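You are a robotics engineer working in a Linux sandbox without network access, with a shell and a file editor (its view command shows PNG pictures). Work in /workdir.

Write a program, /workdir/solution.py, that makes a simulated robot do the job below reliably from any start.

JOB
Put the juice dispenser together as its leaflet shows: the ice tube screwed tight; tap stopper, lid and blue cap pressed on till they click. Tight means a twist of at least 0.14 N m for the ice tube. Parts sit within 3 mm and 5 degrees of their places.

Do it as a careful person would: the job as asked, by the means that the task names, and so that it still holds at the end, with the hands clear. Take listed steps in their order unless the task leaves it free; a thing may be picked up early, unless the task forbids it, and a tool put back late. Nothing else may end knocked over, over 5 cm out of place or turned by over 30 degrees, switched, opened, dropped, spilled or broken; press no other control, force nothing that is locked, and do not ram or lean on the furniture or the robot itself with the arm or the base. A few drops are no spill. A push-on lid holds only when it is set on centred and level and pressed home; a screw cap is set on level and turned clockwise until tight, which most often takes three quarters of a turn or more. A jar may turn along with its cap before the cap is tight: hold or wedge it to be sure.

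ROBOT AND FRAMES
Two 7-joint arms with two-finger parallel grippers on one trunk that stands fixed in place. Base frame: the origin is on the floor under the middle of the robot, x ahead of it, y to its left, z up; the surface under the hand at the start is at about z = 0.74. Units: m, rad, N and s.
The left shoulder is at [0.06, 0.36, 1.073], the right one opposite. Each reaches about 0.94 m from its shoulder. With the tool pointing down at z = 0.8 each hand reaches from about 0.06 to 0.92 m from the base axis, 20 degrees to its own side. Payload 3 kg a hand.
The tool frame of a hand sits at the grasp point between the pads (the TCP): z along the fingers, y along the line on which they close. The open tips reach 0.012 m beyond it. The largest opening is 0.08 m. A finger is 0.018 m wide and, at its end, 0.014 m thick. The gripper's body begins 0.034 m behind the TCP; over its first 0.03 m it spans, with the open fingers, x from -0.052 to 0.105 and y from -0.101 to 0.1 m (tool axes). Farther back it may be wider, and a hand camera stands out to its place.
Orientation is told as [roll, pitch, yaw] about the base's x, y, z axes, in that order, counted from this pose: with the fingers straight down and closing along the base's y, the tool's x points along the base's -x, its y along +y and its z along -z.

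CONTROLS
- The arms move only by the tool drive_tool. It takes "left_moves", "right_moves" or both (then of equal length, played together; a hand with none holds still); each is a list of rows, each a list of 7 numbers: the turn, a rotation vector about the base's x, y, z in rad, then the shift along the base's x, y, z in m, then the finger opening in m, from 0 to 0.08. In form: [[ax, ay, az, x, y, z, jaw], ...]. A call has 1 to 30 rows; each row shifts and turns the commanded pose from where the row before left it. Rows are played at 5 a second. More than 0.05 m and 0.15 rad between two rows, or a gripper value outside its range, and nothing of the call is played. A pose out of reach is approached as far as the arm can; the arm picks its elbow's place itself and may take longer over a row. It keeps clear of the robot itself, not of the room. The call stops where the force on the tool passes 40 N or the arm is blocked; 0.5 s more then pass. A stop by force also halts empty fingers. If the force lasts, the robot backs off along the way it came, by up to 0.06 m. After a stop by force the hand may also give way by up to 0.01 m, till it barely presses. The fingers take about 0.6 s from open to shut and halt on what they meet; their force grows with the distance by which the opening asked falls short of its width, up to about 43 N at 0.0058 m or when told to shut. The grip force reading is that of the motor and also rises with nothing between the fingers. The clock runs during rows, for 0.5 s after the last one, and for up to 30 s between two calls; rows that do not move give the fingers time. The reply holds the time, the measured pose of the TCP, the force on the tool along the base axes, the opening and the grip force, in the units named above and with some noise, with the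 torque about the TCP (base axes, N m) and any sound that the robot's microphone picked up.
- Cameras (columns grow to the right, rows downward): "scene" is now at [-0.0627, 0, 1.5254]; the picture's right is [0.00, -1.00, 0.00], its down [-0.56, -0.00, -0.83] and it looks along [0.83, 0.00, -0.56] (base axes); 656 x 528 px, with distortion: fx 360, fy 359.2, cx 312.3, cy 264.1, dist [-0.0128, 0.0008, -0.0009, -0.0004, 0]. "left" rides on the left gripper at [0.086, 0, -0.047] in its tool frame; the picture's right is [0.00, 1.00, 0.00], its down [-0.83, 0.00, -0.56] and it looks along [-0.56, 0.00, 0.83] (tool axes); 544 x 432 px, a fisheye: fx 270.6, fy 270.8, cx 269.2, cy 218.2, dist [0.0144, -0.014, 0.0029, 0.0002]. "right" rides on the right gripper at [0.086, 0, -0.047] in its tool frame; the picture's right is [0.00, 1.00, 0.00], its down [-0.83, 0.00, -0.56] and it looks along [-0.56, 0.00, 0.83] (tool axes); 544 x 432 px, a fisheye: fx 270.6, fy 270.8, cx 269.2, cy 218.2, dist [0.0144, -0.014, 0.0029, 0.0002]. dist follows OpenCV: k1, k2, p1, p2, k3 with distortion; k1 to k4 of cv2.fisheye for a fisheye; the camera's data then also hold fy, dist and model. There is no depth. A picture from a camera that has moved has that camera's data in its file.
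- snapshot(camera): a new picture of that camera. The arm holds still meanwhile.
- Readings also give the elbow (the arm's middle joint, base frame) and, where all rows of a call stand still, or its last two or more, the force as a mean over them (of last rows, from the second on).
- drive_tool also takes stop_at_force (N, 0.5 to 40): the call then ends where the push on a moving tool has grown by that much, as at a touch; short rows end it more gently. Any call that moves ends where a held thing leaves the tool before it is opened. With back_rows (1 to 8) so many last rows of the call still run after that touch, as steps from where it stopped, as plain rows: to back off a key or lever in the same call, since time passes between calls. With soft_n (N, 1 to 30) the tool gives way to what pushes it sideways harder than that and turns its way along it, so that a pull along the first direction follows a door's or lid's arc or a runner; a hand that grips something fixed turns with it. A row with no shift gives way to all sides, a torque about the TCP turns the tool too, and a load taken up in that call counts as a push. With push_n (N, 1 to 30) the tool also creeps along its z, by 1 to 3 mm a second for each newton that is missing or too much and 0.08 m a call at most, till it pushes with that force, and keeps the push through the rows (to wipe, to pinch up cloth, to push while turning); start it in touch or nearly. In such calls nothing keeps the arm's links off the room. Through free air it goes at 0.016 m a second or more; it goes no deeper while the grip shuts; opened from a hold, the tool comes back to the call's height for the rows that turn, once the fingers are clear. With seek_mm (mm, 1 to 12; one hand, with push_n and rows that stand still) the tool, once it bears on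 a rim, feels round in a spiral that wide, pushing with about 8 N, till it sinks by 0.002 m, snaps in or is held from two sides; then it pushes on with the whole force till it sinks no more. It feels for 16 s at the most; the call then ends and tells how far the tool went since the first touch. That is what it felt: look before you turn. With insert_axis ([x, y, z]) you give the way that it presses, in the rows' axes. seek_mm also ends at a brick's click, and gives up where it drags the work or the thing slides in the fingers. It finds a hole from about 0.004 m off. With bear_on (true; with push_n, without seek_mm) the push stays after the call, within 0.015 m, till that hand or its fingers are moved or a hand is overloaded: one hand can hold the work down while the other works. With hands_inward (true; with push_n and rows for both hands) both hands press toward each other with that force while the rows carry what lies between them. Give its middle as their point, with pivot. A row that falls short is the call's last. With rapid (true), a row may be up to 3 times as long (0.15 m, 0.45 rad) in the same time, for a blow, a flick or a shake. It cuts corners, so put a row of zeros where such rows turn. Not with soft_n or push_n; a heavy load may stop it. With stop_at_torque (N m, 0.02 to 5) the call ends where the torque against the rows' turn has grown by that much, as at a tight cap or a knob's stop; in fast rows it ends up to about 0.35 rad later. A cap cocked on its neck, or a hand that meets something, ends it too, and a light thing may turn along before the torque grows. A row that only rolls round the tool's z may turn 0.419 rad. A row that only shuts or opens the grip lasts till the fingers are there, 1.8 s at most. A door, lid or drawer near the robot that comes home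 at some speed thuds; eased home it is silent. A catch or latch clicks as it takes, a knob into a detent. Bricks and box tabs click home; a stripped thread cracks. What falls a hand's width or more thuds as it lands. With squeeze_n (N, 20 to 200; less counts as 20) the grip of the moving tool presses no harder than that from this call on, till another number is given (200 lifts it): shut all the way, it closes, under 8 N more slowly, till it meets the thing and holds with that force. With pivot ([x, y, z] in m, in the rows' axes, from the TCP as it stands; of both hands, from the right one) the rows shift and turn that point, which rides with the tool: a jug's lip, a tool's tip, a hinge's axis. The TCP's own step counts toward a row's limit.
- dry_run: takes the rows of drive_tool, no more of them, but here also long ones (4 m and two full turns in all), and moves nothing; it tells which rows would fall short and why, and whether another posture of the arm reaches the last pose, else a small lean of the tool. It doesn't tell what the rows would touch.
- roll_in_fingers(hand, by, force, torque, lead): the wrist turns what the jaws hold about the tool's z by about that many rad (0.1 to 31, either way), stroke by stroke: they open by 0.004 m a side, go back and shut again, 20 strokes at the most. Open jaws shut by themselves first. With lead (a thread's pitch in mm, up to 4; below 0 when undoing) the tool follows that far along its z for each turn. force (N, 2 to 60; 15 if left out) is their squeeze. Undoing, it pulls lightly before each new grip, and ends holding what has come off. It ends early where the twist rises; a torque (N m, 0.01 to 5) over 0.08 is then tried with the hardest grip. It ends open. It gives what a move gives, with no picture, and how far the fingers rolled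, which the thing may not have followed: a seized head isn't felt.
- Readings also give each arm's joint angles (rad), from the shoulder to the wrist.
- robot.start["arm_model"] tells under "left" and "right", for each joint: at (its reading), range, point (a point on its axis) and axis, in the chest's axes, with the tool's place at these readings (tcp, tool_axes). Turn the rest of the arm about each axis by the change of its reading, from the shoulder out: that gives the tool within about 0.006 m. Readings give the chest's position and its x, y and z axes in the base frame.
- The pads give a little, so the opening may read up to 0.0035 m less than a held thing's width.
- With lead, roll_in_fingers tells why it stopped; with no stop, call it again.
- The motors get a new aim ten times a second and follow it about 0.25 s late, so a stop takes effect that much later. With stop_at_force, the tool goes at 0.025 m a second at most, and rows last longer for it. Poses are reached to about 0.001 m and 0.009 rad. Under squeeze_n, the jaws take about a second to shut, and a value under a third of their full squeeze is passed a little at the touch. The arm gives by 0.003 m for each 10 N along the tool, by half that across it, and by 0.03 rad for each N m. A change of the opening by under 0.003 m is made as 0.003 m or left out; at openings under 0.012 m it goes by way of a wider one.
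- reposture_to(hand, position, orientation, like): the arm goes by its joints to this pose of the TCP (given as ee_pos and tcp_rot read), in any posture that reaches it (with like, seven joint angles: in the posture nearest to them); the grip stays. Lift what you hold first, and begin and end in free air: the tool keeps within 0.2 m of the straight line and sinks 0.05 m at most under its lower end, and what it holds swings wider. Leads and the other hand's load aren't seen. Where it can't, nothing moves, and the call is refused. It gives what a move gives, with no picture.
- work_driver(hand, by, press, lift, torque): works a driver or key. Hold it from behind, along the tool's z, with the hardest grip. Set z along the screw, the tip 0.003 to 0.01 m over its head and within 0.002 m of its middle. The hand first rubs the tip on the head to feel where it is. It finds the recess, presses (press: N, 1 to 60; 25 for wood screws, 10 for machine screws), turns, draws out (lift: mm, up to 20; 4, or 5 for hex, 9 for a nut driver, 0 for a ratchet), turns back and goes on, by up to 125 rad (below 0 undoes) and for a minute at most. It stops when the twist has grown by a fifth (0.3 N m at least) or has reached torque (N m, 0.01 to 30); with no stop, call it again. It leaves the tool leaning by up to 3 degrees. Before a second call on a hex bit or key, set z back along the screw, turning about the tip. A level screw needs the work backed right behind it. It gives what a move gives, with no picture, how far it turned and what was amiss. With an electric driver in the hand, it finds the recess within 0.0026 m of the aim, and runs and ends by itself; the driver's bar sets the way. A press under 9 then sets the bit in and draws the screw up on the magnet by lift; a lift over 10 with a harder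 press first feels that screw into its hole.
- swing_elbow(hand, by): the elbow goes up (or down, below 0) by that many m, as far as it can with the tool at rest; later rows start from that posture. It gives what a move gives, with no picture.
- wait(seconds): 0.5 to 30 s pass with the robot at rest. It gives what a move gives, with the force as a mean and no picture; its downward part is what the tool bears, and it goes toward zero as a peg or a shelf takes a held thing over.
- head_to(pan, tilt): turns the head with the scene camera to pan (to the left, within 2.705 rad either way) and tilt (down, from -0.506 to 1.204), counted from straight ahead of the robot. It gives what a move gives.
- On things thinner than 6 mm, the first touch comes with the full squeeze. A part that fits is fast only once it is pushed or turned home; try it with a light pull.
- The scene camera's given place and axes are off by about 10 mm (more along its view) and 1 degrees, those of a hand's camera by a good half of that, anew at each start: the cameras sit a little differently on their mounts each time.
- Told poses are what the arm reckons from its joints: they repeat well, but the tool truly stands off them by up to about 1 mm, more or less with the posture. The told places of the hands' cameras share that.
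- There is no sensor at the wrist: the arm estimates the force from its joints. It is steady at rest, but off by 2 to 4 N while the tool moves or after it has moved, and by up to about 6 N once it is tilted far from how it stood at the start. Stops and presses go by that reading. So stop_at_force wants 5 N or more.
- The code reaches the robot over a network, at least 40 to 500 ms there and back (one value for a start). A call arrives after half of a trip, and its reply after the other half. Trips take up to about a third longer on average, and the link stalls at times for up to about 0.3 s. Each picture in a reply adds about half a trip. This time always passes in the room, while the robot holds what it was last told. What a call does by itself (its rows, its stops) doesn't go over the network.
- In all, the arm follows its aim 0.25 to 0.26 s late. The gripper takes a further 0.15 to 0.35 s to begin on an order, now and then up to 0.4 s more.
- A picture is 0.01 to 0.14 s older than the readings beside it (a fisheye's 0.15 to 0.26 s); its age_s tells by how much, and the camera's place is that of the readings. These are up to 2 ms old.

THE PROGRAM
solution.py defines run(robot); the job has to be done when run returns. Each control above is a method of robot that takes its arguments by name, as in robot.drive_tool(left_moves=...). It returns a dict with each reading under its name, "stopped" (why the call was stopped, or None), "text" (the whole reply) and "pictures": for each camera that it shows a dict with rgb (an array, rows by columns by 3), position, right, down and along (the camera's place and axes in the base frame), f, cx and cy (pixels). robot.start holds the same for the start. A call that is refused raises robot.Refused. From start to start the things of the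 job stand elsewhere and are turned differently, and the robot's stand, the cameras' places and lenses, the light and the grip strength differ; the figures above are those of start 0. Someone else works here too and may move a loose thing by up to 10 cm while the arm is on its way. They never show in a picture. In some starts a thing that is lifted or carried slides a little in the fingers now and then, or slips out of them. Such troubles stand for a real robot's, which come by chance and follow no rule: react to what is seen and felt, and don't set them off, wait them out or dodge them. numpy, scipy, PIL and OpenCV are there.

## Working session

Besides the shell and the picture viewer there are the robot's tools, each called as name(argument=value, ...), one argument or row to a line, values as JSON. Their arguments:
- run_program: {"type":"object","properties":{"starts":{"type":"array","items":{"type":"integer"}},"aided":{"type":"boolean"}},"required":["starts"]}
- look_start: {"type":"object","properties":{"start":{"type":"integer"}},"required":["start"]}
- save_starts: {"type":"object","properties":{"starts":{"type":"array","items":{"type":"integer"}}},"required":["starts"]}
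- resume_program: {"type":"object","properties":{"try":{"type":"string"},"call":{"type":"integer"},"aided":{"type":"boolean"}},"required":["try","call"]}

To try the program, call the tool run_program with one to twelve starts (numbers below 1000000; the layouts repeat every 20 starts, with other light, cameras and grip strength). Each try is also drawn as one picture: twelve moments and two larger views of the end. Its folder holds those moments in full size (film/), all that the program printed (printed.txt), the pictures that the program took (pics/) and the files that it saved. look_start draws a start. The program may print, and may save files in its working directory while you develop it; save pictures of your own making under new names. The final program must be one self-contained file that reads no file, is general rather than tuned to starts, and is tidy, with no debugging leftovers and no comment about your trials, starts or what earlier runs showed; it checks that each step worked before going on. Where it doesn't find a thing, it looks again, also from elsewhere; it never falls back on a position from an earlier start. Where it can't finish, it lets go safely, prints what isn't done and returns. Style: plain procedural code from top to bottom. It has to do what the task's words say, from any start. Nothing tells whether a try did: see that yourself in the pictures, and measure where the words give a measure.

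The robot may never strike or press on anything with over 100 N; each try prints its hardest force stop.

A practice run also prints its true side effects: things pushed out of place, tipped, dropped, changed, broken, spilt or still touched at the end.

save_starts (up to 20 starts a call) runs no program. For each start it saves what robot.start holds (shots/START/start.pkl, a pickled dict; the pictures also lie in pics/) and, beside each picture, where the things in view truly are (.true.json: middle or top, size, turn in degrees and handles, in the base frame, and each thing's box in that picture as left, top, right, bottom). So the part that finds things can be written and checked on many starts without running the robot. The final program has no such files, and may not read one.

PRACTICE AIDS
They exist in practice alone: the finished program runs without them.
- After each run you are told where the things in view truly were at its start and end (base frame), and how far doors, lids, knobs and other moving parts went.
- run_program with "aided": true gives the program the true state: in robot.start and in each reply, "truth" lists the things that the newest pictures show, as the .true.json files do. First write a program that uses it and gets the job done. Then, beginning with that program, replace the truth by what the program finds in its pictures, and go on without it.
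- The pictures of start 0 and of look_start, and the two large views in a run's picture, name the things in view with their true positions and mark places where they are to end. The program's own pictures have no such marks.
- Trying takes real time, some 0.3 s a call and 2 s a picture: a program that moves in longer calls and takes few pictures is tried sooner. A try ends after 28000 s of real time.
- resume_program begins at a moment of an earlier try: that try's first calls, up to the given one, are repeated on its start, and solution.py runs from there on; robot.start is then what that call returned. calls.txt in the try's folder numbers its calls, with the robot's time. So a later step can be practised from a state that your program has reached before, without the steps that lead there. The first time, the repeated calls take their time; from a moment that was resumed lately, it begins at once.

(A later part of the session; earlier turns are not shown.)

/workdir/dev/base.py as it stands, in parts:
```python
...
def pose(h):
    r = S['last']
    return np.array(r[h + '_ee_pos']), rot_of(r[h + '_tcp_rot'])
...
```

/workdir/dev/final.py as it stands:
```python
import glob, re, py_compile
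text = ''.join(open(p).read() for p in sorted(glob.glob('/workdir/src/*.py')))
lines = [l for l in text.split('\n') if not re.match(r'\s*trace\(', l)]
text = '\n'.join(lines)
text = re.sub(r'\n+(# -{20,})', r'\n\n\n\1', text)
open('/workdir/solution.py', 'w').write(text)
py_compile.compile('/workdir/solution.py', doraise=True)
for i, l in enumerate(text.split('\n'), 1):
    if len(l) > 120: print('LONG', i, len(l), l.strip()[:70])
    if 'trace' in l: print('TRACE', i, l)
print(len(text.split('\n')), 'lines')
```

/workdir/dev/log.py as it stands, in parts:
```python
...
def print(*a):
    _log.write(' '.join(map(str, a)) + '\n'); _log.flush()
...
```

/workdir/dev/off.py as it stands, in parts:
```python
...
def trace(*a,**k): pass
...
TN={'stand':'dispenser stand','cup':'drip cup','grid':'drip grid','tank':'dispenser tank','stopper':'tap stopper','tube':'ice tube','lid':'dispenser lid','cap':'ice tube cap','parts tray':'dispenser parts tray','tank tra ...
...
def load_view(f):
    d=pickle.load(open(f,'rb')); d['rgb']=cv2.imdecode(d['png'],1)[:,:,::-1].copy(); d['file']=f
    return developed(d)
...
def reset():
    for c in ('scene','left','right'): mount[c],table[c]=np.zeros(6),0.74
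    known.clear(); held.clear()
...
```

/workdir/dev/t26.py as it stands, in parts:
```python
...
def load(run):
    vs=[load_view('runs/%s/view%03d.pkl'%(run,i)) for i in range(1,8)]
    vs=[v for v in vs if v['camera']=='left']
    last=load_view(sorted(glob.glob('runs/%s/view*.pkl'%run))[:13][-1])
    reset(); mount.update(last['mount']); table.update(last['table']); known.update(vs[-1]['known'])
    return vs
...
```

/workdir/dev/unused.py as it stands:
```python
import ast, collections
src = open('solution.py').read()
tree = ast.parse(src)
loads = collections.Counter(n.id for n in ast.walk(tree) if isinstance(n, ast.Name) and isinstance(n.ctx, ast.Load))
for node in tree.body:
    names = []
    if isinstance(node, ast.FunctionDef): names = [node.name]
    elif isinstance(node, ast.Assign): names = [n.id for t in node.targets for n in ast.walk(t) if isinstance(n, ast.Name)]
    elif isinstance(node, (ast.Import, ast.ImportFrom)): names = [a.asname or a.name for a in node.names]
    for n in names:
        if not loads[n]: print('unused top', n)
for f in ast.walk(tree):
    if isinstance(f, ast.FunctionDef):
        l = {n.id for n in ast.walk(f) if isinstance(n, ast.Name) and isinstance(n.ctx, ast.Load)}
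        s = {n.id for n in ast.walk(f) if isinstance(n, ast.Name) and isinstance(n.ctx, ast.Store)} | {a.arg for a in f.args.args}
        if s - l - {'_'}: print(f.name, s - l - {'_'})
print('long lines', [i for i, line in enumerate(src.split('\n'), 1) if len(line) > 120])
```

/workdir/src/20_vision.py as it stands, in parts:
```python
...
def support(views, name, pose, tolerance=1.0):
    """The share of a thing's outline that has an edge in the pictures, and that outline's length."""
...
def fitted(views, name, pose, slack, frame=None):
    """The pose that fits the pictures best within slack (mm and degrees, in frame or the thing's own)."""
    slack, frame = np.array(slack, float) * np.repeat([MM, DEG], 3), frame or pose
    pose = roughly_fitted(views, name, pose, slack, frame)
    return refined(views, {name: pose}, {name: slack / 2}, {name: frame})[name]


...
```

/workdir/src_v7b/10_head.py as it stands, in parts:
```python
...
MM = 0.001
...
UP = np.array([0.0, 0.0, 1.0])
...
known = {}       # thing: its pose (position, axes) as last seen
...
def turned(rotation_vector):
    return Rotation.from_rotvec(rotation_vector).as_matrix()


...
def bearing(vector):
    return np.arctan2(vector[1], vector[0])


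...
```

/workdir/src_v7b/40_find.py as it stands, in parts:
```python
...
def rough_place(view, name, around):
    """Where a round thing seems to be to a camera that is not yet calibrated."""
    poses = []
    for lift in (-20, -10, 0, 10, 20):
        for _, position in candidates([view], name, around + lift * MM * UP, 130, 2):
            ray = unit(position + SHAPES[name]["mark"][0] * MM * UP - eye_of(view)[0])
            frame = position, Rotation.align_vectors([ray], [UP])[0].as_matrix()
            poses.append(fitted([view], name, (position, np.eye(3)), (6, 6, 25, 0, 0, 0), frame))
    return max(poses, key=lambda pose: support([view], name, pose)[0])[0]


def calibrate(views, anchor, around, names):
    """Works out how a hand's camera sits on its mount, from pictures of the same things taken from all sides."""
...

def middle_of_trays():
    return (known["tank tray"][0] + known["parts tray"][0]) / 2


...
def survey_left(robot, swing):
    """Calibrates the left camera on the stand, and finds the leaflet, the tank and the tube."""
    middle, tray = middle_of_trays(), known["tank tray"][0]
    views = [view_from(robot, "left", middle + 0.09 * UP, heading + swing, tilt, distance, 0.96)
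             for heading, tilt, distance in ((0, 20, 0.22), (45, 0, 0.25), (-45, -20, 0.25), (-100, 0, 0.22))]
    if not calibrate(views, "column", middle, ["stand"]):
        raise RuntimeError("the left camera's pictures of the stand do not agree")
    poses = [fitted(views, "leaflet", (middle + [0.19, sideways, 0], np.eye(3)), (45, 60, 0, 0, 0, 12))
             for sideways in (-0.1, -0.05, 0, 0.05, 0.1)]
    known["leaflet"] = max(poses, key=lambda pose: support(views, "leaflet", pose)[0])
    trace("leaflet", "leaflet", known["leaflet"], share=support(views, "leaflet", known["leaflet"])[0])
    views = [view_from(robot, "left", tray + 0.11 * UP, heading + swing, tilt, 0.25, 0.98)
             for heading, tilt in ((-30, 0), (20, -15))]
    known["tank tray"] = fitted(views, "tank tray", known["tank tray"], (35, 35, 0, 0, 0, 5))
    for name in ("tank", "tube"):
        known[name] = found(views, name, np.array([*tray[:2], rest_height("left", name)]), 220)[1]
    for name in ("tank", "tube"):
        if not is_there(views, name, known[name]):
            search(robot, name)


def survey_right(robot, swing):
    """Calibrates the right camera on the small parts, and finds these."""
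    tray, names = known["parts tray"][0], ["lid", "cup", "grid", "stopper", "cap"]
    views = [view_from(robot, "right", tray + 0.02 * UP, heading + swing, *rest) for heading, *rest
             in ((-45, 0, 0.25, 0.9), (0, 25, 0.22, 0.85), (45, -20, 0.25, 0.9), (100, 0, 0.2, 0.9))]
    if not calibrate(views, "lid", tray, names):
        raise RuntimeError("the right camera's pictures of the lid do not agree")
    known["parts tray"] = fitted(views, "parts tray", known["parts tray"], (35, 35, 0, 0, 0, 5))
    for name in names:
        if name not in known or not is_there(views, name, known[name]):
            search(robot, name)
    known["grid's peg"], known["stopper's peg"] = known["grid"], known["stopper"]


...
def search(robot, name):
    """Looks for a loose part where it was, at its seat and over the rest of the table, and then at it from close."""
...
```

```bash
cd /workdir && cat src/30_motion.py; cat dev/log.py
```

```text
# ---------------------------------------------------------------- moving

def shoulder(hand):
    return np.array([0.06, 0.36 * SIDE[hand], 1.073])


def overreach(hand, position, axes):
    """By how much the wrist would lie beyond its comfortable reach (negative within it)."""
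    wrist = position - 0.207 * axes[:, 2] - shoulder(hand)
    return np.hypot(np.linalg.norm(wrist[:2]) - 0.088, wrist[2]) - 0.70


def within_reach(hand, position, axes):
    inward = unit((shoulder(hand) - position) * [1, 1, 0])
    while overreach(hand, position, axes) > 0 and (shoulder(hand) - position) @ inward > 0.3:
        position = position + 5 * MM * inward
    return position


def easy_heading(hand, position):
    """The heading at which the wrist is in the middle of its range."""
    return bearing(position - shoulder(hand)) - SIDE[hand] * 45 * DEG


def heading_of(hand, position, axes):
    """How far the tool is turned about the vertical, apart from its lean."""
    turn = axes @ FINGERS_DOWN
    return wrapped(np.arctan2(turn[1, 0] - turn[0, 1], turn[0, 0] + turn[1, 1]), easy_heading(hand, position))


def arm_balls(hand, position, axes, opening):
    """Centres and radii (mm) of balls that together fill a hand and, about, its forearm with the broad wrist."""
    half = opening / MM / 2
    balls = [(0, side * (half + out), z, radius) for side in (1, -1)
             for out, z, radius in ((6, 4, 9), (9, -12, 11), (20, -28, 12))]
    balls += [(x, y, -62, 28) for x in (-24, 20) for y in (-72, -36, 0, 36, 72)]
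    balls += [(0, y, -92, 32) for y in (-84, -45, 45, 84)]
    balls += [(83, -15, -51, 10), (83, 15, -51, 10), (80, 0, -70, 25), (0, 0, -120, 58), (0, 0, -200, 78)]
    wrist = position - 0.207 * axes[:, 2]
    wrist = wrist + 0.088 * unit((shoulder(hand) - wrist) * [1, 1, 0])
    along = unit(shoulder(hand) + 0.28 * UP - wrist)
    forearm = [wrist + back * along + side * unit(np.cross(along, UP))
               for back, side in ((0, -0.06), (0, 0.06), (0.08, -0.05), (0.08, 0.05), (0.18, 0))]
    return (np.vstack([position + np.array(balls)[:, :3] * MM @ axes.T, forearm]),
            np.append(np.array(balls)[:, 3], [55] * len(forearm)))


def room_of(name):
    """Cylinders (x, bottom z, top z, radius) that hold a thing."""
    return ([(x, bottom, top, max(low, high)) for x, bottom, low, top, high in cones_of(name)]
            + [(x, 0, top, radius) for x, top, radius in SHAPES[name].get("bulk", [])])


def rims_of(name, pose=(np.zeros(3), np.eye(3))):
    """Points all round the outside of a thing."""
    rims = [(x, 0, z) + radius * toward(np.arange(12) * np.pi / 6) for x, bottom, top, radius in room_of(name)
            for z in np.linspace(bottom, top, 2 + int((top - bottom) / 40))]
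    return pose[0] + np.vstack(rims) * MM @ pose[1].T


def gap_to_things(centres, radii, apart_from):
    """The least gap between some balls and the known things; the wall's side of the table counts as taken."""
    gaps = [100.0]
    for name, pose in known.items():
        if name not in apart_from:
            x, y, z = ((centres - pose[0]) @ pose[1] / MM).T
            if SHAPES[name] is TRAY:
                to_rim = abs(np.maximum(abs(x) - 142, abs(y) - 122)) - 3
                gaps += list(np.hypot(to_rim.clip(0), (z - 14).clip(0)) - radii)
            if name == "leaflet":
                gaps += list(np.hypot((0.48 * z - 0.88 * x - 5).clip(0), (abs(y) - 220).clip(0)) - radii)
            if name == "tank tray":
                gaps += list((pose[0][1] + TO_WALL - centres[:, 1]) / MM - radii)
            for middle, bottom, top, radius in room_of(name):
                beyond = np.maximum(z - top, bottom - z).clip(0)
                gaps += list(np.hypot((np.hypot(x - middle, y) - radius).clip(0), beyond) - radii)
    return min(gaps) * MM


def clearance(hand, position, axes, opening, apart_from=()):
    """The least gap between the known things and the hand with what it holds; none where it has failed before."""
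    if any(are_close((position, axes), pose, 8, 25) for pose in in_vain):
        return -5 * MM
    centres, radii = arm_balls(hand, position, axes, opening)
    if hand in held and held[hand]["name"] not in apart_from:
        name = held[hand]["name"]
        rims = rims_of(name, combined((position, axes), held[hand]["pose"]))
        centres, radii, apart_from = np.vstack([centres, rims]), np.append(radii, [1] * len(rims)), (*apart_from, name)
    return gap_to_things(centres, radii, apart_from)


def floor_under(hand, points):
    """The height of the table, or of a tray's floor, under some points."""
    on_trays = [(abs((points - known[tray][0]) @ known[tray][1])[..., :2] < (0.145, 0.125)).all(-1)
                for tray in OWN_TRAY.values()]
    return table[hand] + 4 * MM * np.any(on_trays, axis=0)


def over_floor(hand, position, axes, opening):
    """How high the lowest corner of the fingertips or of the gripper's body is over the floor under it."""
    half = opening / MM / 2
    corners = [(x, side * y, z) for side in (1, -1) for x, y, z in (
        (-9, half + 12, 12), (9, half + 12, 12), (-52, 100, -34), (52, 100, -34), (105, 25, -34), (105, 25, -90))]
    corners = position + np.array(corners) * MM @ axes.T
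    return (corners[:, 2] - floor_under(hand, corners)).min()


def awkwardness(hand, name, pose, opening):
    """How ill a pose of the tool at a part suits the arm and the room around; over 10 it is hardly possible."""
    reach, floor = overreach(hand, *pose) / MM, over_floor(hand, *pose, opening) / MM
    room = clearance(hand, *pose, opening, (name, name + "'s peg")) / MM
    swing = heading_of(hand, *pose) - easy_heading(hand, pose[0])
    return (3 * max(reach, 0) + max(-370 - reach, 0) / 30 + max(8 - room, 0) / 2 + 3 * max(2 - room, 0)
            + 5 * max(-floor, 0) + swing ** 2 / 2 + 3 * np.arccos(-pose[1][2, 2].clip(-1, 1)) ** 2)


def noted(reply):
    """Takes in a reply, and gives the reason of a stop, if any."""
    readings.update(reply)
    heard.extend(line for line in reply["text"].split("\n") if line.startswith("heard"))
    for hand, grip in held.items():
        known[grip["name"]] = combined(tool(hand), grip["pose"])
    return reply["stopped"]


def drive(robot, hand, steps, **options):
    """Plays steps (turn and shift) with the opening kept; gives the reason of a stop, if any."""
    parked.discard(hand)
    for first in range(0, len(steps), 30):
        rows = [[*map(float, step), float(jaw[hand])] for step in steps[first:first + 30]]
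        stopped = noted(robot.drive_tool(**{hand + "_moves": rows}, **options))
        if stopped:
            return stopped
    return None


def set_jaw(robot, hand, opening, **options):
    jaw[hand] = opening
    drive(robot, hand, [np.zeros(6)], **options)


def path_between(hand, start, end, pace):
    """Poses along a straight line, closer where it sinks, turning the way round that the wrist can."""
    shift, swing = end[0] - start[0], heading_of(hand, *end) - heading_of(hand, *start)
    lean = turn_between(start[1], turned(-swing * UP) @ end[1])
    count = int(max(np.linalg.norm(shift) / pace, -shift[2] / 0.016, (abs(swing) + np.linalg.norm(lean)) / 0.13)) + 1
    return [(start[0] + share * shift, turned(share * swing * UP) @ turned(share * lean) @ start[1])
            for share in np.linspace(0, 1, count + 1)]


def steps_along(path):
    return [[*turn_between(a[1], b[1]), *(b[0] - a[0])] for a, b in zip(path, path[1:])]


def can_follow(robot, hand, poses):
    """Whether the arm, as it stands, reaches all these poses one after the other."""
    rows = []
    for start, end in zip([tool(hand), *poses], poses):
        path = path_between(hand, start, end, 0.03)
        rows += steps_along([path[0], path[len(path) // 2], path[-1]])
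    try:
        text = robot.dry_run(**{hand + "_moves": [[*map(float, row), 0.05] for row in rows]})["text"]
    except robot.Refused as refusal:
        text = str(refusal)
    trace("dry", None, None, text=text[:200])
    return "every row is in reach" in text


def is_at(hand, position, axes, tolerance):
    """Whether the tool is within tolerance (mm and degrees alike) of a pose."""
    return are_close(tool(hand), (position, axes), tolerance, tolerance)


def move(robot, hand, position, axes):
    """Goes in a straight line, gently where that leads close to a thing, and makes up once for what is left."""
    for tolerance in (2, 5):
        path = path_between(hand, tool(hand), (position, axes), 0.03 if hand in held else 0.045)
        gaps = [clearance(hand, *pose, jaw[hand]) for pose in path]
        care = dict(stop_at_force=15) if min(gaps) < min(4 * MM, gaps[0] - MM) else {}
        stopped = drive(robot, hand, steps_along(path), **care)
        if stopped:
            raise RuntimeError(f"the {hand} hand was stopped: {stopped}")
        if is_at(hand, position, axes, tolerance):
            return
    raise RuntimeError(f"the {hand} hand fell short of its aim")


def feel(robot, hand, position, axes, pace, force):
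    """Goes slowly in a straight line and tells whether it was stopped by a touch."""
    touched = drive(robot, hand, steps_along(path_between(hand, tool(hand), (position, axes), pace)),
                    stop_at_force=force)
    if not touched and not is_at(hand, position, axes, 5):
        raise RuntimeError(f"the {hand} hand fell short of its aim")
    return bool(touched)


def raised(hand, pose, height):
    """The pose taken up to at least a height, and inward as far as the arm needs for that."""
    position, axes = pose
    if position[2] > height - 3 * MM:
        return pose
    return within_reach(hand, np.array([*position[:2], height]), axes), axes


def rise(robot, hand, by):
    move(robot, hand, *raised(hand, tool(hand), tool(hand)[0][2] + by))


def route(hand, start, goal, lowest=0.0):
    """The corners of a way that rises till it is clear, goes across and comes down."""
    for height in np.arange(max(lowest, min(start[0][2], goal[0][2], 1.2)), 1.25, 0.015):
        corners = [raised(hand, pose, height) for pose in (start, goal)]
        if all(clearance(hand, *pose, jaw[hand]) > 12 * MM for pose in path_between(hand, *corners, 0.02)):
            break
    return [*corners, goal]


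def travel(robot, hand, position, axes, lowest=0.0):
    for corner in route(hand, tool(hand), (position, axes), lowest):
        if not is_at(hand, *corner, 2):
            move(robot, hand, *corner)


def is_twisted(hand):
    """Whether the arm has wound itself up about its shoulder or its forearm."""
    return any(np.abs(readings[hand + "_joint angles"])[[0, 2, 4]] > (1.9, 1.9, 1.4))


def succeeds(robot, step, *arguments):
    """Does a step, and tells whether it worked."""
    try:
        step(robot, *arguments)
    except (RuntimeError, robot.Refused) as trouble:
        print("Trouble:", trouble)
        return False
    return True


def swing_arm(robot, hand, position, orientation, posture):
    """Takes the tool to a pose by the arm's joints, which end as near to a posture as they can."""
    parked.discard(hand)
    stopped = noted(robot.reposture_to(hand=hand, position=[*map(float, position)],
                                       orientation=[*map(float, orientation)], like=posture))
    if stopped:
        raise RuntimeError(f"the {hand} hand was stopped: {stopped}")


def park(robot, hand):
    """Takes a hand up and out of the way, and unwinds its arm to the posture that it had at the start."""
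    if hand in parked:
        return
    tray = known.get(OWN_TRAY[hand])
    outward = max(tray[0][1] * SIDE[hand] + 0.08, 0.38) if tray else 0.42
    position = np.array([0.4, outward * SIDE[hand], 1.1])
    unwound = position, np.zeros(3), robot.start[hand + "_joint angles"]
    is_high = tool(hand)[0][2] > 1.15 and is_twisted(hand)
    if is_high or not succeeds(robot, travel, hand, position, pointing(0), 0 if tray else 1.06):
        succeeds(robot, move, hand, *raised(hand, tool(hand), 1.12))
        swing_arm(robot, hand, *unwound)
    else:
        succeeds(robot, swing_arm, hand, *unwound)
    parked.add(hand)


def view_from(robot, hand, target, heading, tilt, distance, lowest):
    """Takes a picture of a target from about that distance, with the hand turned (degrees) as given.

    The hand leans less where the arm would else have to fold up too tightly.
    """
    leftmost = known["tank tray"][0][1] + TO_WALL - 0.15
    for lean in range(tilt, -26, -5):
        axes = pointing(heading * DEG, lean * DEG)
        x, y, z = target - axes @ (CAMERA_AT + distance * CAMERA_ALONG)
        position = within_reach(hand, np.array([x, min(y, leftmost), max(z, lowest)]), axes)
        if overreach(hand, position, axes) > -0.46:
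            break
    while clearance(hand, position, axes, jaw[hand]) < 20 * MM and position[2] < 1.24:
        position = within_reach(hand, position + 10 * MM * UP, axes)
    park(robot, OTHER[hand])
    travel(robot, hand, position, axes, lowest)
    return look(robot, hand)


# ---- development logging
import pickle as _pickle, copy as _copy, traceback as _tb
_views = []
_look = look
_truth = {}
_TN={'stand':'dispenser stand','cup':'drip cup','grid':'drip grid','tank':'dispenser tank','stopper':'tap stopper','tube':'ice tube','lid':'dispenser lid','cap':'ice tube cap','parts tray':'dispenser parts tray','tank tray':'dispenser tank tray'}
_log = open('trace.txt', 'w')
def print(*a):
    _log.write(' '.join(map(str, a)) + '\n'); _log.flush()
def look(robot, camera):
    snap = robot.snapshot
    got = {}
    class P:
        def wait(self, **k): return robot.wait(**k)
        def snapshot(self, **k):
            got.update(snap(**k)); return got
    view = _look(P(), camera)
    t = got.get('truth') or []
    for e in t: _truth[e['name']] = e
    d = {k: v for k, v in view.items() if k not in ('image', 'grain', 'rgb')}
    d.update(png=cv2.imencode('.png', view['rgb'][:, :, ::-1])[1], truth=t, known=_copy.deepcopy(known), held=_copy.deepcopy(held), mount=_copy.deepcopy(mount), table=dict(table), clock=readings['clock'], told=got['pictures'][camera]['position'])
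    _pickle.dump(d, open('view%03d.pkl' % len(_views), 'wb'))
    print('[view %d %s t=%.0f call %d]' % (len(_views), camera, readings['clock'], _calls[0]))
    _views.append(1)
    return view
def _fmt(v):
    if isinstance(v, np.ndarray): return '(' + ' '.join('%.1f' % x for x in v) + ')'
    if isinstance(v, (float, np.floating)): return '%.2f' % v
    return str(v)
def trace(tag, name, pose, **k):
    s = '  ' + tag + ' ' + (name or '')
    t = _truth.get(_TN.get(name))
    if t and pose is not None:
        a = np.radians(t['yaw'] - 90); c = np.array([*t['centre'][:2], t['foot_top_z'][0]])
        mid = pose[0] + pose[1] @ np.array([{'stand': 0.035, 'tank': 0.0235}.get(name, 0), 0, t['size'][2] / 2])
        s += ' ERR' + _fmt((mid - t['centre']) / MM)
        if name in FACING: s += ' yaw %.1f' % (wrapped(bearing(pose[1][:, 0]) - a) / DEG)
        tilt = np.degrees(np.arccos(min(1, pose[1][2, 2])))
        if tilt > 0.05 or t['tilt']: s += ' tilt %.1f/%s' % (tilt, t['tilt'])
    elif pose is not None: s += ' at' + _fmt(pose[0] / MM)
    print(s + ' ' + ' '.join(a + '=' + _fmt(b) for a, b in k.items()))
_calls = [0]
_cl = open('moves.txt', 'w')
_run = run
def run(robot):
    class W:
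        start = robot.start
        Refused = robot.Refused
        def __getattr__(self, n):
            f = getattr(robot, n)
            def g(**k):
                r = f(**k); _calls[0] += 1
                if 'clock' in r and n not in ('wait', 'snapshot', 'dry_run'):
                    h = k.get('hand') or ('left' if 'left_moves' in k else 'right')
                    _cl.write('%d %s %s t=%.1f %s rot%s open %.1f grip %.0f F%s M%s q%s %s\n' % (_calls[0], n[:5], h[0], r['clock'], _fmt(np.array(r[h + '_ee_pos']) / MM), _fmt(np.degrees(r[h + '_tcp_rot'])), r[h + '_opening'] / MM, r[h + '_grip_force'], _fmt(np.array(r[h + '_wrist_force'])), np.round(r[h + '_moment'], 2), np.round(r[h + '_joint angles'], 2), {a: b for a, b in k.items() if 'moves' not in a and a != 'hand'})); _cl.flush()
                odd = [l for l in r.get('text', '').split('\n') if l.startswith(('stopped', 'heard')) or 'short' in l]
                if odd and n != 'dry_run': print('    <call %d %s t=%s: %s>' % (_calls[0], n, r.get('clock'), ' | '.join(odd)[:230]))
                return r
            return g
    try:
        _run(W())
    except Exception:
        print(_tb.format_exc()[-900:])
    try:
        t = robot.snapshot(camera='scene').get('truth') or []
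        for e in t:
            if e['name'] in _TN.values() and 'tray' not in e['name']: print('  END', e['name'], _fmt(np.array(e['centre']) / MM), 'yaw', e['yaw'], 'tilt', e['tilt'], e['foot_top_z'])
    except Exception: pass
    import builtins
    builtins.print(''.join(l for l in open('trace.txt') if not l.startswith((' ', '[', '='))) [-600:])
```

```bash
cd /workdir && python3 - <<'EOF'
p='src/40_find.py'; s=open(p).read()
def rep(a,b):
    global s
    assert s.count(a)==1,(a,s.count(a)); s=s.replace(a,b)
rep('''def middle_of_trays():''','''def measure_around(views, name, pose, offsets, slack):
    """Measures a thing that is known only roughly: by the best of the fits that begin at offsets (mm) from a pose."""
    poses = [fitted(views, name, (pose[0] + np.array([x, y, 0]) * MM, pose[1]), slack) for x, y in offsets]
    known[name] = max(poses, key=lambda each: support(views, name, each)[0])
    trace("measured", name, known[name], share=support(views, name, known[name])[0], moved=(known[name][0] - pose[0]) / MM)


def measure_tray(views, name):
    offsets = [(x, y) for x in (-50, 0, 50) for y in (-50, 0, 50)]
    measure_around(views, name, known[name], offsets, (35, 35, 0, 0, 0, 5))


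def middle_of_trays():''')
rep('''    poses = [fitted(views, "leaflet", (middle + [0.19, sideways, 0], np.eye(3)), (45, 60, 0, 0, 0, 12))
             for sideways in (-0.1, -0.05, 0, 0.05, 0.1)]
    known["leaflet"] = max(poses, key=lambda pose: support(views, "leaflet", pose)[0])
    trace("leaflet", "leaflet", known["leaflet"], share=support(views, "leaflet", known["leaflet"])[0])
''','''    offsets = [(x, y) for x in (150, 190, 230) for y in (-120, -60, 0, 60, 120)]
    measure_around(views, "leaflet", (middle, np.eye(3)), offsets, (45, 60, 0, 0, 0, 12))
''')
rep('''    known["tank tray"] = fitted(views, "tank tray", known["tank tray"], (35, 35, 0, 0, 0, 5))
''','''    measure_tray(views, "tank tray")
''')
rep('''    known["parts tray"] = fitted(views, "parts tray", known["parts tray"], (35, 35, 0, 0, 0, 5))
''','''    measure_tray(views, "parts tray")
''')
rep("around + lift * MM * UP, 130, 2)","around + lift * MM * UP, 170, 2)")
open(p,'w').write(s)
EOF
cat > dev/t33.py <<'EOF'
exec(open('dev/off.py').read())
import re
rng=np.random.default_rng(int(sys.argv[1]))
for d in sys.argv[2:]:
    n=int(re.search(r'start(\d+)',d)[1]); T=[]
    for f in glob.glob('shots/%d/**/*.true.json'%(n%20),recursive=True): T+=json.load(open(f))['things']
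    V=[load_view(f) for f in sorted(glob.glob(d+'/**/view*.pkl',recursive=True))[:16]]; reset()
    L=[v for v in V if v['camera']=='left'][:6]; R=[v for v in V if v['camera']=='right'][:4]
    T=sum((v['truth'] for v in V),[])+T
    err=rng.choice([-1,1],2)*rng.uniform(45,70,2)*MM
    for t in ('tank tray','parts tray'):
        e=[e for e in T if e['name']==TN[t]][0]; known[t]=(np.array([*(e['centre'][:2]+err),0.74]),turned(np.radians(e['yaw']+90+rng.uniform(-3,3))*UP))
    middle=middle_of_trays(); t0=time.process_time()
    ok1=calibrate(L[:4],'column',middle,['stand']); t1=time.process_time()
    measure_around(L[:4],'leaflet',(middle,np.eye(3)),[(x, y) for x in (150, 190, 230) for y in (-120, -60, 0, 60, 120)],(45,60,0,0,0,12)); t2=time.process_time()
    measure_tray(L[4:6],'tank tray'); t3=time.process_time()
    ok2=calibrate(R,'lid',known['parts tray'][0],['lid','cup','grid','stopper','cap']); measure_tray(R,'parts tray'); t4=time.process_time()
    out=[]
    for t in ('tank tray','parts tray'):
        e=[e for e in T if e['name']==TN[t]][0]; out+=[*((known[t][0][:2]-e['centre'][:2])/MM),np.degrees(bearing(known[t][1][:,0]))-e['yaw']-90]
    e=[e for e in T if e['name']=='dispenser leaflet'][0]; p=known['leaflet']
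    lf=[*(((p[0]+0.073*p[1][:,0])[:2]-e['centre'][:2])/MM),np.degrees(bearing(p[1][:,0]))-e['yaw']-90]
    print(n,'err',(err/MM).round(),ok1,ok2,'trays',np.round(out).astype(int),'leaflet',np.round(lf).astype(int),'cpu',np.diff([t0,t1,t2,t3,t4]).round(1),flush=True)
EOF
nproc; R=(runs/051_start* runs/050_start*); (python3 dev/t33.py 1 ${R[@]:0:8} > dev/o1.txt 2>&1 & python3 dev/t33.py 2 ${R[@]:8:8} > dev/o2.txt 2>&1 & python3 dev/t33.py 3 ${R[@]:16:8} > dev/o3.txt 2>&1 & wait); cat dev/o1.txt dev/o2.txt dev/o3.txt
```

```text
2
Still running in the background as job /tmp/bash_jobs.1000/f37199b413f6 (pid 16706).
```

```bash
cd /workdir; cat /tmp/bash_jobs.1000/f37199b413f6/rc 2>/dev/null; pgrep -af t33.py; cat dev/o1.txt dev/o2.txt dev/o3.txt; cmp solution.py dev/solution_052.py && echo "solution.py unchanged"; diff -r src src_v7b | head -80
```

```text
0
331 err [-69.  49.] True True trays [ 1 -1  0 -1  0  1] leaflet [-21   0   0] cpu [12.1  5.5  1.8 21.2]
342 err [ 66. -55.] True True trays [ 0 -1  0 -1 -1  0] leaflet [-23   0   0] cpu [12.3  5.3  1.8 20.1]
345 err [58. 53.] True True trays [-1  0  0  1  1  0] leaflet [-22  -1   0] cpu [12.4  5.6  1.9 21.8]
347 err [-48. -55.] True True trays [-1  0  0 -1  0  0] leaflet [-22   3   0] cpu [12.7  5.8  1.9 20.9]
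350 err [-52.  57.] True True trays [-1  0  0 -4  0  0] leaflet [-23  -4   0] cpu [12.4  5.6  1.9 20.1]
351 err [-59.  52.] True True trays [-1  0  0 -1  0  0] leaflet [-24  -1   0] cpu [11.8  5.5  1.8 21.2]
352 err [-48.  61.] True True trays [0 0 0 0 0 0] leaflet [-21   0   0] cpu [12.5  5.3  2.  20.5]
354 err [46. 58.] True True trays [0 0 1 0 1 1] leaflet [-21   0   1] cpu [12.4  5.5  1.7 21. ]
356 err [ 52. -65.] True True trays [-1 -1 -1  0  0  0] leaflet [-23   1   0] cpu [12.3  5.9  1.9 21.2]
357 err [50. 46.] True True trays [0 0 0 1 1 0] leaflet [-22  -1  -1] cpu [12.5  5.9  1.6 20.2]
358 err [-49.  56.] True True trays [0 0 0 0 0 0] leaflet [-21  -2   0] cpu [12.1  6.4  1.9 21.8]
359 err [-69.  62.] True True trays [0 0 0 0 1 0] leaflet [-22   0  -1] cpu [12.   6.3  1.9 21.1]
314 err [-58. -67.] True True trays [-1 -1  0 -1  1  0] leaflet [-22  -4   0] cpu [12.6  6.8  1.8 20.1]
320 err [57. 62.] True True trays [0 0 0 1 1 0] leaflet [-21   1   0] cpu [11.9  5.6  1.9 20.9]
322 err [ 67. -62.] True True trays [ 0 -1 -1  0 -1  0] leaflet [-23  -4  -1] cpu [12.5  5.6  1.7 20.9]
323 err [-58. -60.] True True trays [-1  0  0  0  0  0] leaflet [-21  -1   0] cpu [13.3  5.9  1.9 18.8]
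325 err [ 51. -65.] True True trays [-1  0  0  0  0  0] leaflet [-24   0   0] cpu [12.3  5.5  1.9 20.6]
327 err [-57. -49.] True True trays [0 1 0 0 0 0] leaflet [-20   6   0] cpu [13.   5.   1.5 19.8]
328 err [-58. -56.] True True trays [-1  0  0  0  1  0] leaflet [-22  -3   0] cpu [12.4  5.3  1.9 21.6]
329 err [52. 61.] True True trays [-1  0  0  0  0  1] leaflet [-23   4   0] cpu [11.9  5.7  1.9 21.3]
330 err [ 69. -52.] True True trays [-1  0  0  0  1  0] leaflet [-22   0   0] cpu [12.9  5.   1.8 20.5]
331 err [57. 64.] True True trays [ 1  1  0 -1  1  0] leaflet [-21   1   0] cpu [11.7  4.4  1.8 10.4]
333 err [ 47. -62.] True True trays [-1  0  0 -1 -1  0] leaflet [-22  -1   0] cpu [12.6  5.7  1.8 20.7]
335 err [52. 64.] True True trays [ 0 -1  0  0 -1  0] leaflet [-21   1   0] cpu [13.1  5.8  1.9 20.8]
solution.py unchanged
diff -r src/20_vision.py src_v7b/20_vision.py
303c303
<     """The poses of the two teal trays in a picture, from left to right; fewer where they are not wholly seen."""
---
>     """The poses of the teal trays in a picture, from left to right."""
313,316c313
<         # What stands on a tray leaves holes in its patch, and what mirrors it adds narrow spurs.
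<         patch = cv2.morphologyEx(cv2.fillPoly(0 * teal, [contour], 1), cv2.MORPH_OPEN,
<                                  cv2.getStructuringElement(cv2.MORPH_ELLIPSE, (19, 19)))
<         corners = cv2.boxPoints(cv2.minAreaRect(np.argwhere(patch))) * step
---
>         corners = cv2.boxPoints(cv2.minAreaRect(contour))[:, ::-1] * step
318c315
<         if abs(np.linalg.norm(short) - 0.25) < 0.06 and abs(np.linalg.norm(long) - 0.29) < 0.07:
---
>         if abs(np.linalg.norm(short) - 0.25) < 0.04 and abs(np.linalg.norm(long) - 0.29) < 0.05:
321d317
<             trace("tray", None, None, sizes=(np.linalg.norm(short), np.linalg.norm(long)))
322a319
> 
diff -r src/40_find.py src_v7b/40_find.py
45c45
<         for _, position in candidates([view], name, around + lift * MM * UP, 170, 2):
---
>         for _, position in candidates([view], name, around + lift * MM * UP, 130, 2):
83,94d82
< def measure_around(views, name, pose, offsets, slack):
<     """Measures a thing that is known only roughly: by the best of the fits that begin at offsets (mm) from a pose."""
<     poses = [fitted(views, name, (pose[0] + np.array([x, y, 0]) * MM, pose[1]), slack) for x, y in offsets]
<     known[name] = max(poses, key=lambda each: support(views, name, each)[0])
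<     trace("measured", name, known[name], share=support(views, name, known[name])[0], moved=(known[name][0] - pose[0]) / MM)
< 
< 
< def measure_tray(views, name):
<     offsets = [(x, y) for x in (-50, 0, 50) for y in (-50, 0, 50)]
<     measure_around(views, name, known[name], offsets, (35, 35, 0, 0, 0, 5))
< 
< 
119,120c107,110
<     offsets = [(x, y) for x in (150, 190, 230) for y in (-120, -60, 0, 60, 120)]
<     measure_around(views, "leaflet", (middle, np.eye(3)), offsets, (45, 60, 0, 0, 0, 12))
---
>     poses = [fitted(views, "leaflet", (middle + [0.19, sideways, 0], np.eye(3)), (45, 60, 0, 0, 0, 12))
>              for sideways in (-0.1, -0.05, 0, 0.05, 0.1)]
>     known["leaflet"] = max(poses, key=lambda pose: support(views, "leaflet", pose)[0])
>     trace("leaflet", "leaflet", known["leaflet"], share=support(views, "leaflet", known["leaflet"])[0])
123c113
<     measure_tray(views, "tank tray")
---
>     known["tank tray"] = fitted(views, "tank tray", known["tank tray"], (35, 35, 0, 0, 0, 5))
138c128
<     measure_tray(views, "parts tray")
---
>     known["parts tray"] = fitted(views, "parts tray", known["parts tray"], (35, 35, 0, 0, 0, 5))
```

```bash
cd /workdir && python3 dev/final.py && cp solution.py dev/solution_054.py && python3 dev/unused.py 2>&1 | tail -5
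```

```text
1615 lines
unused top run
long lines []
```

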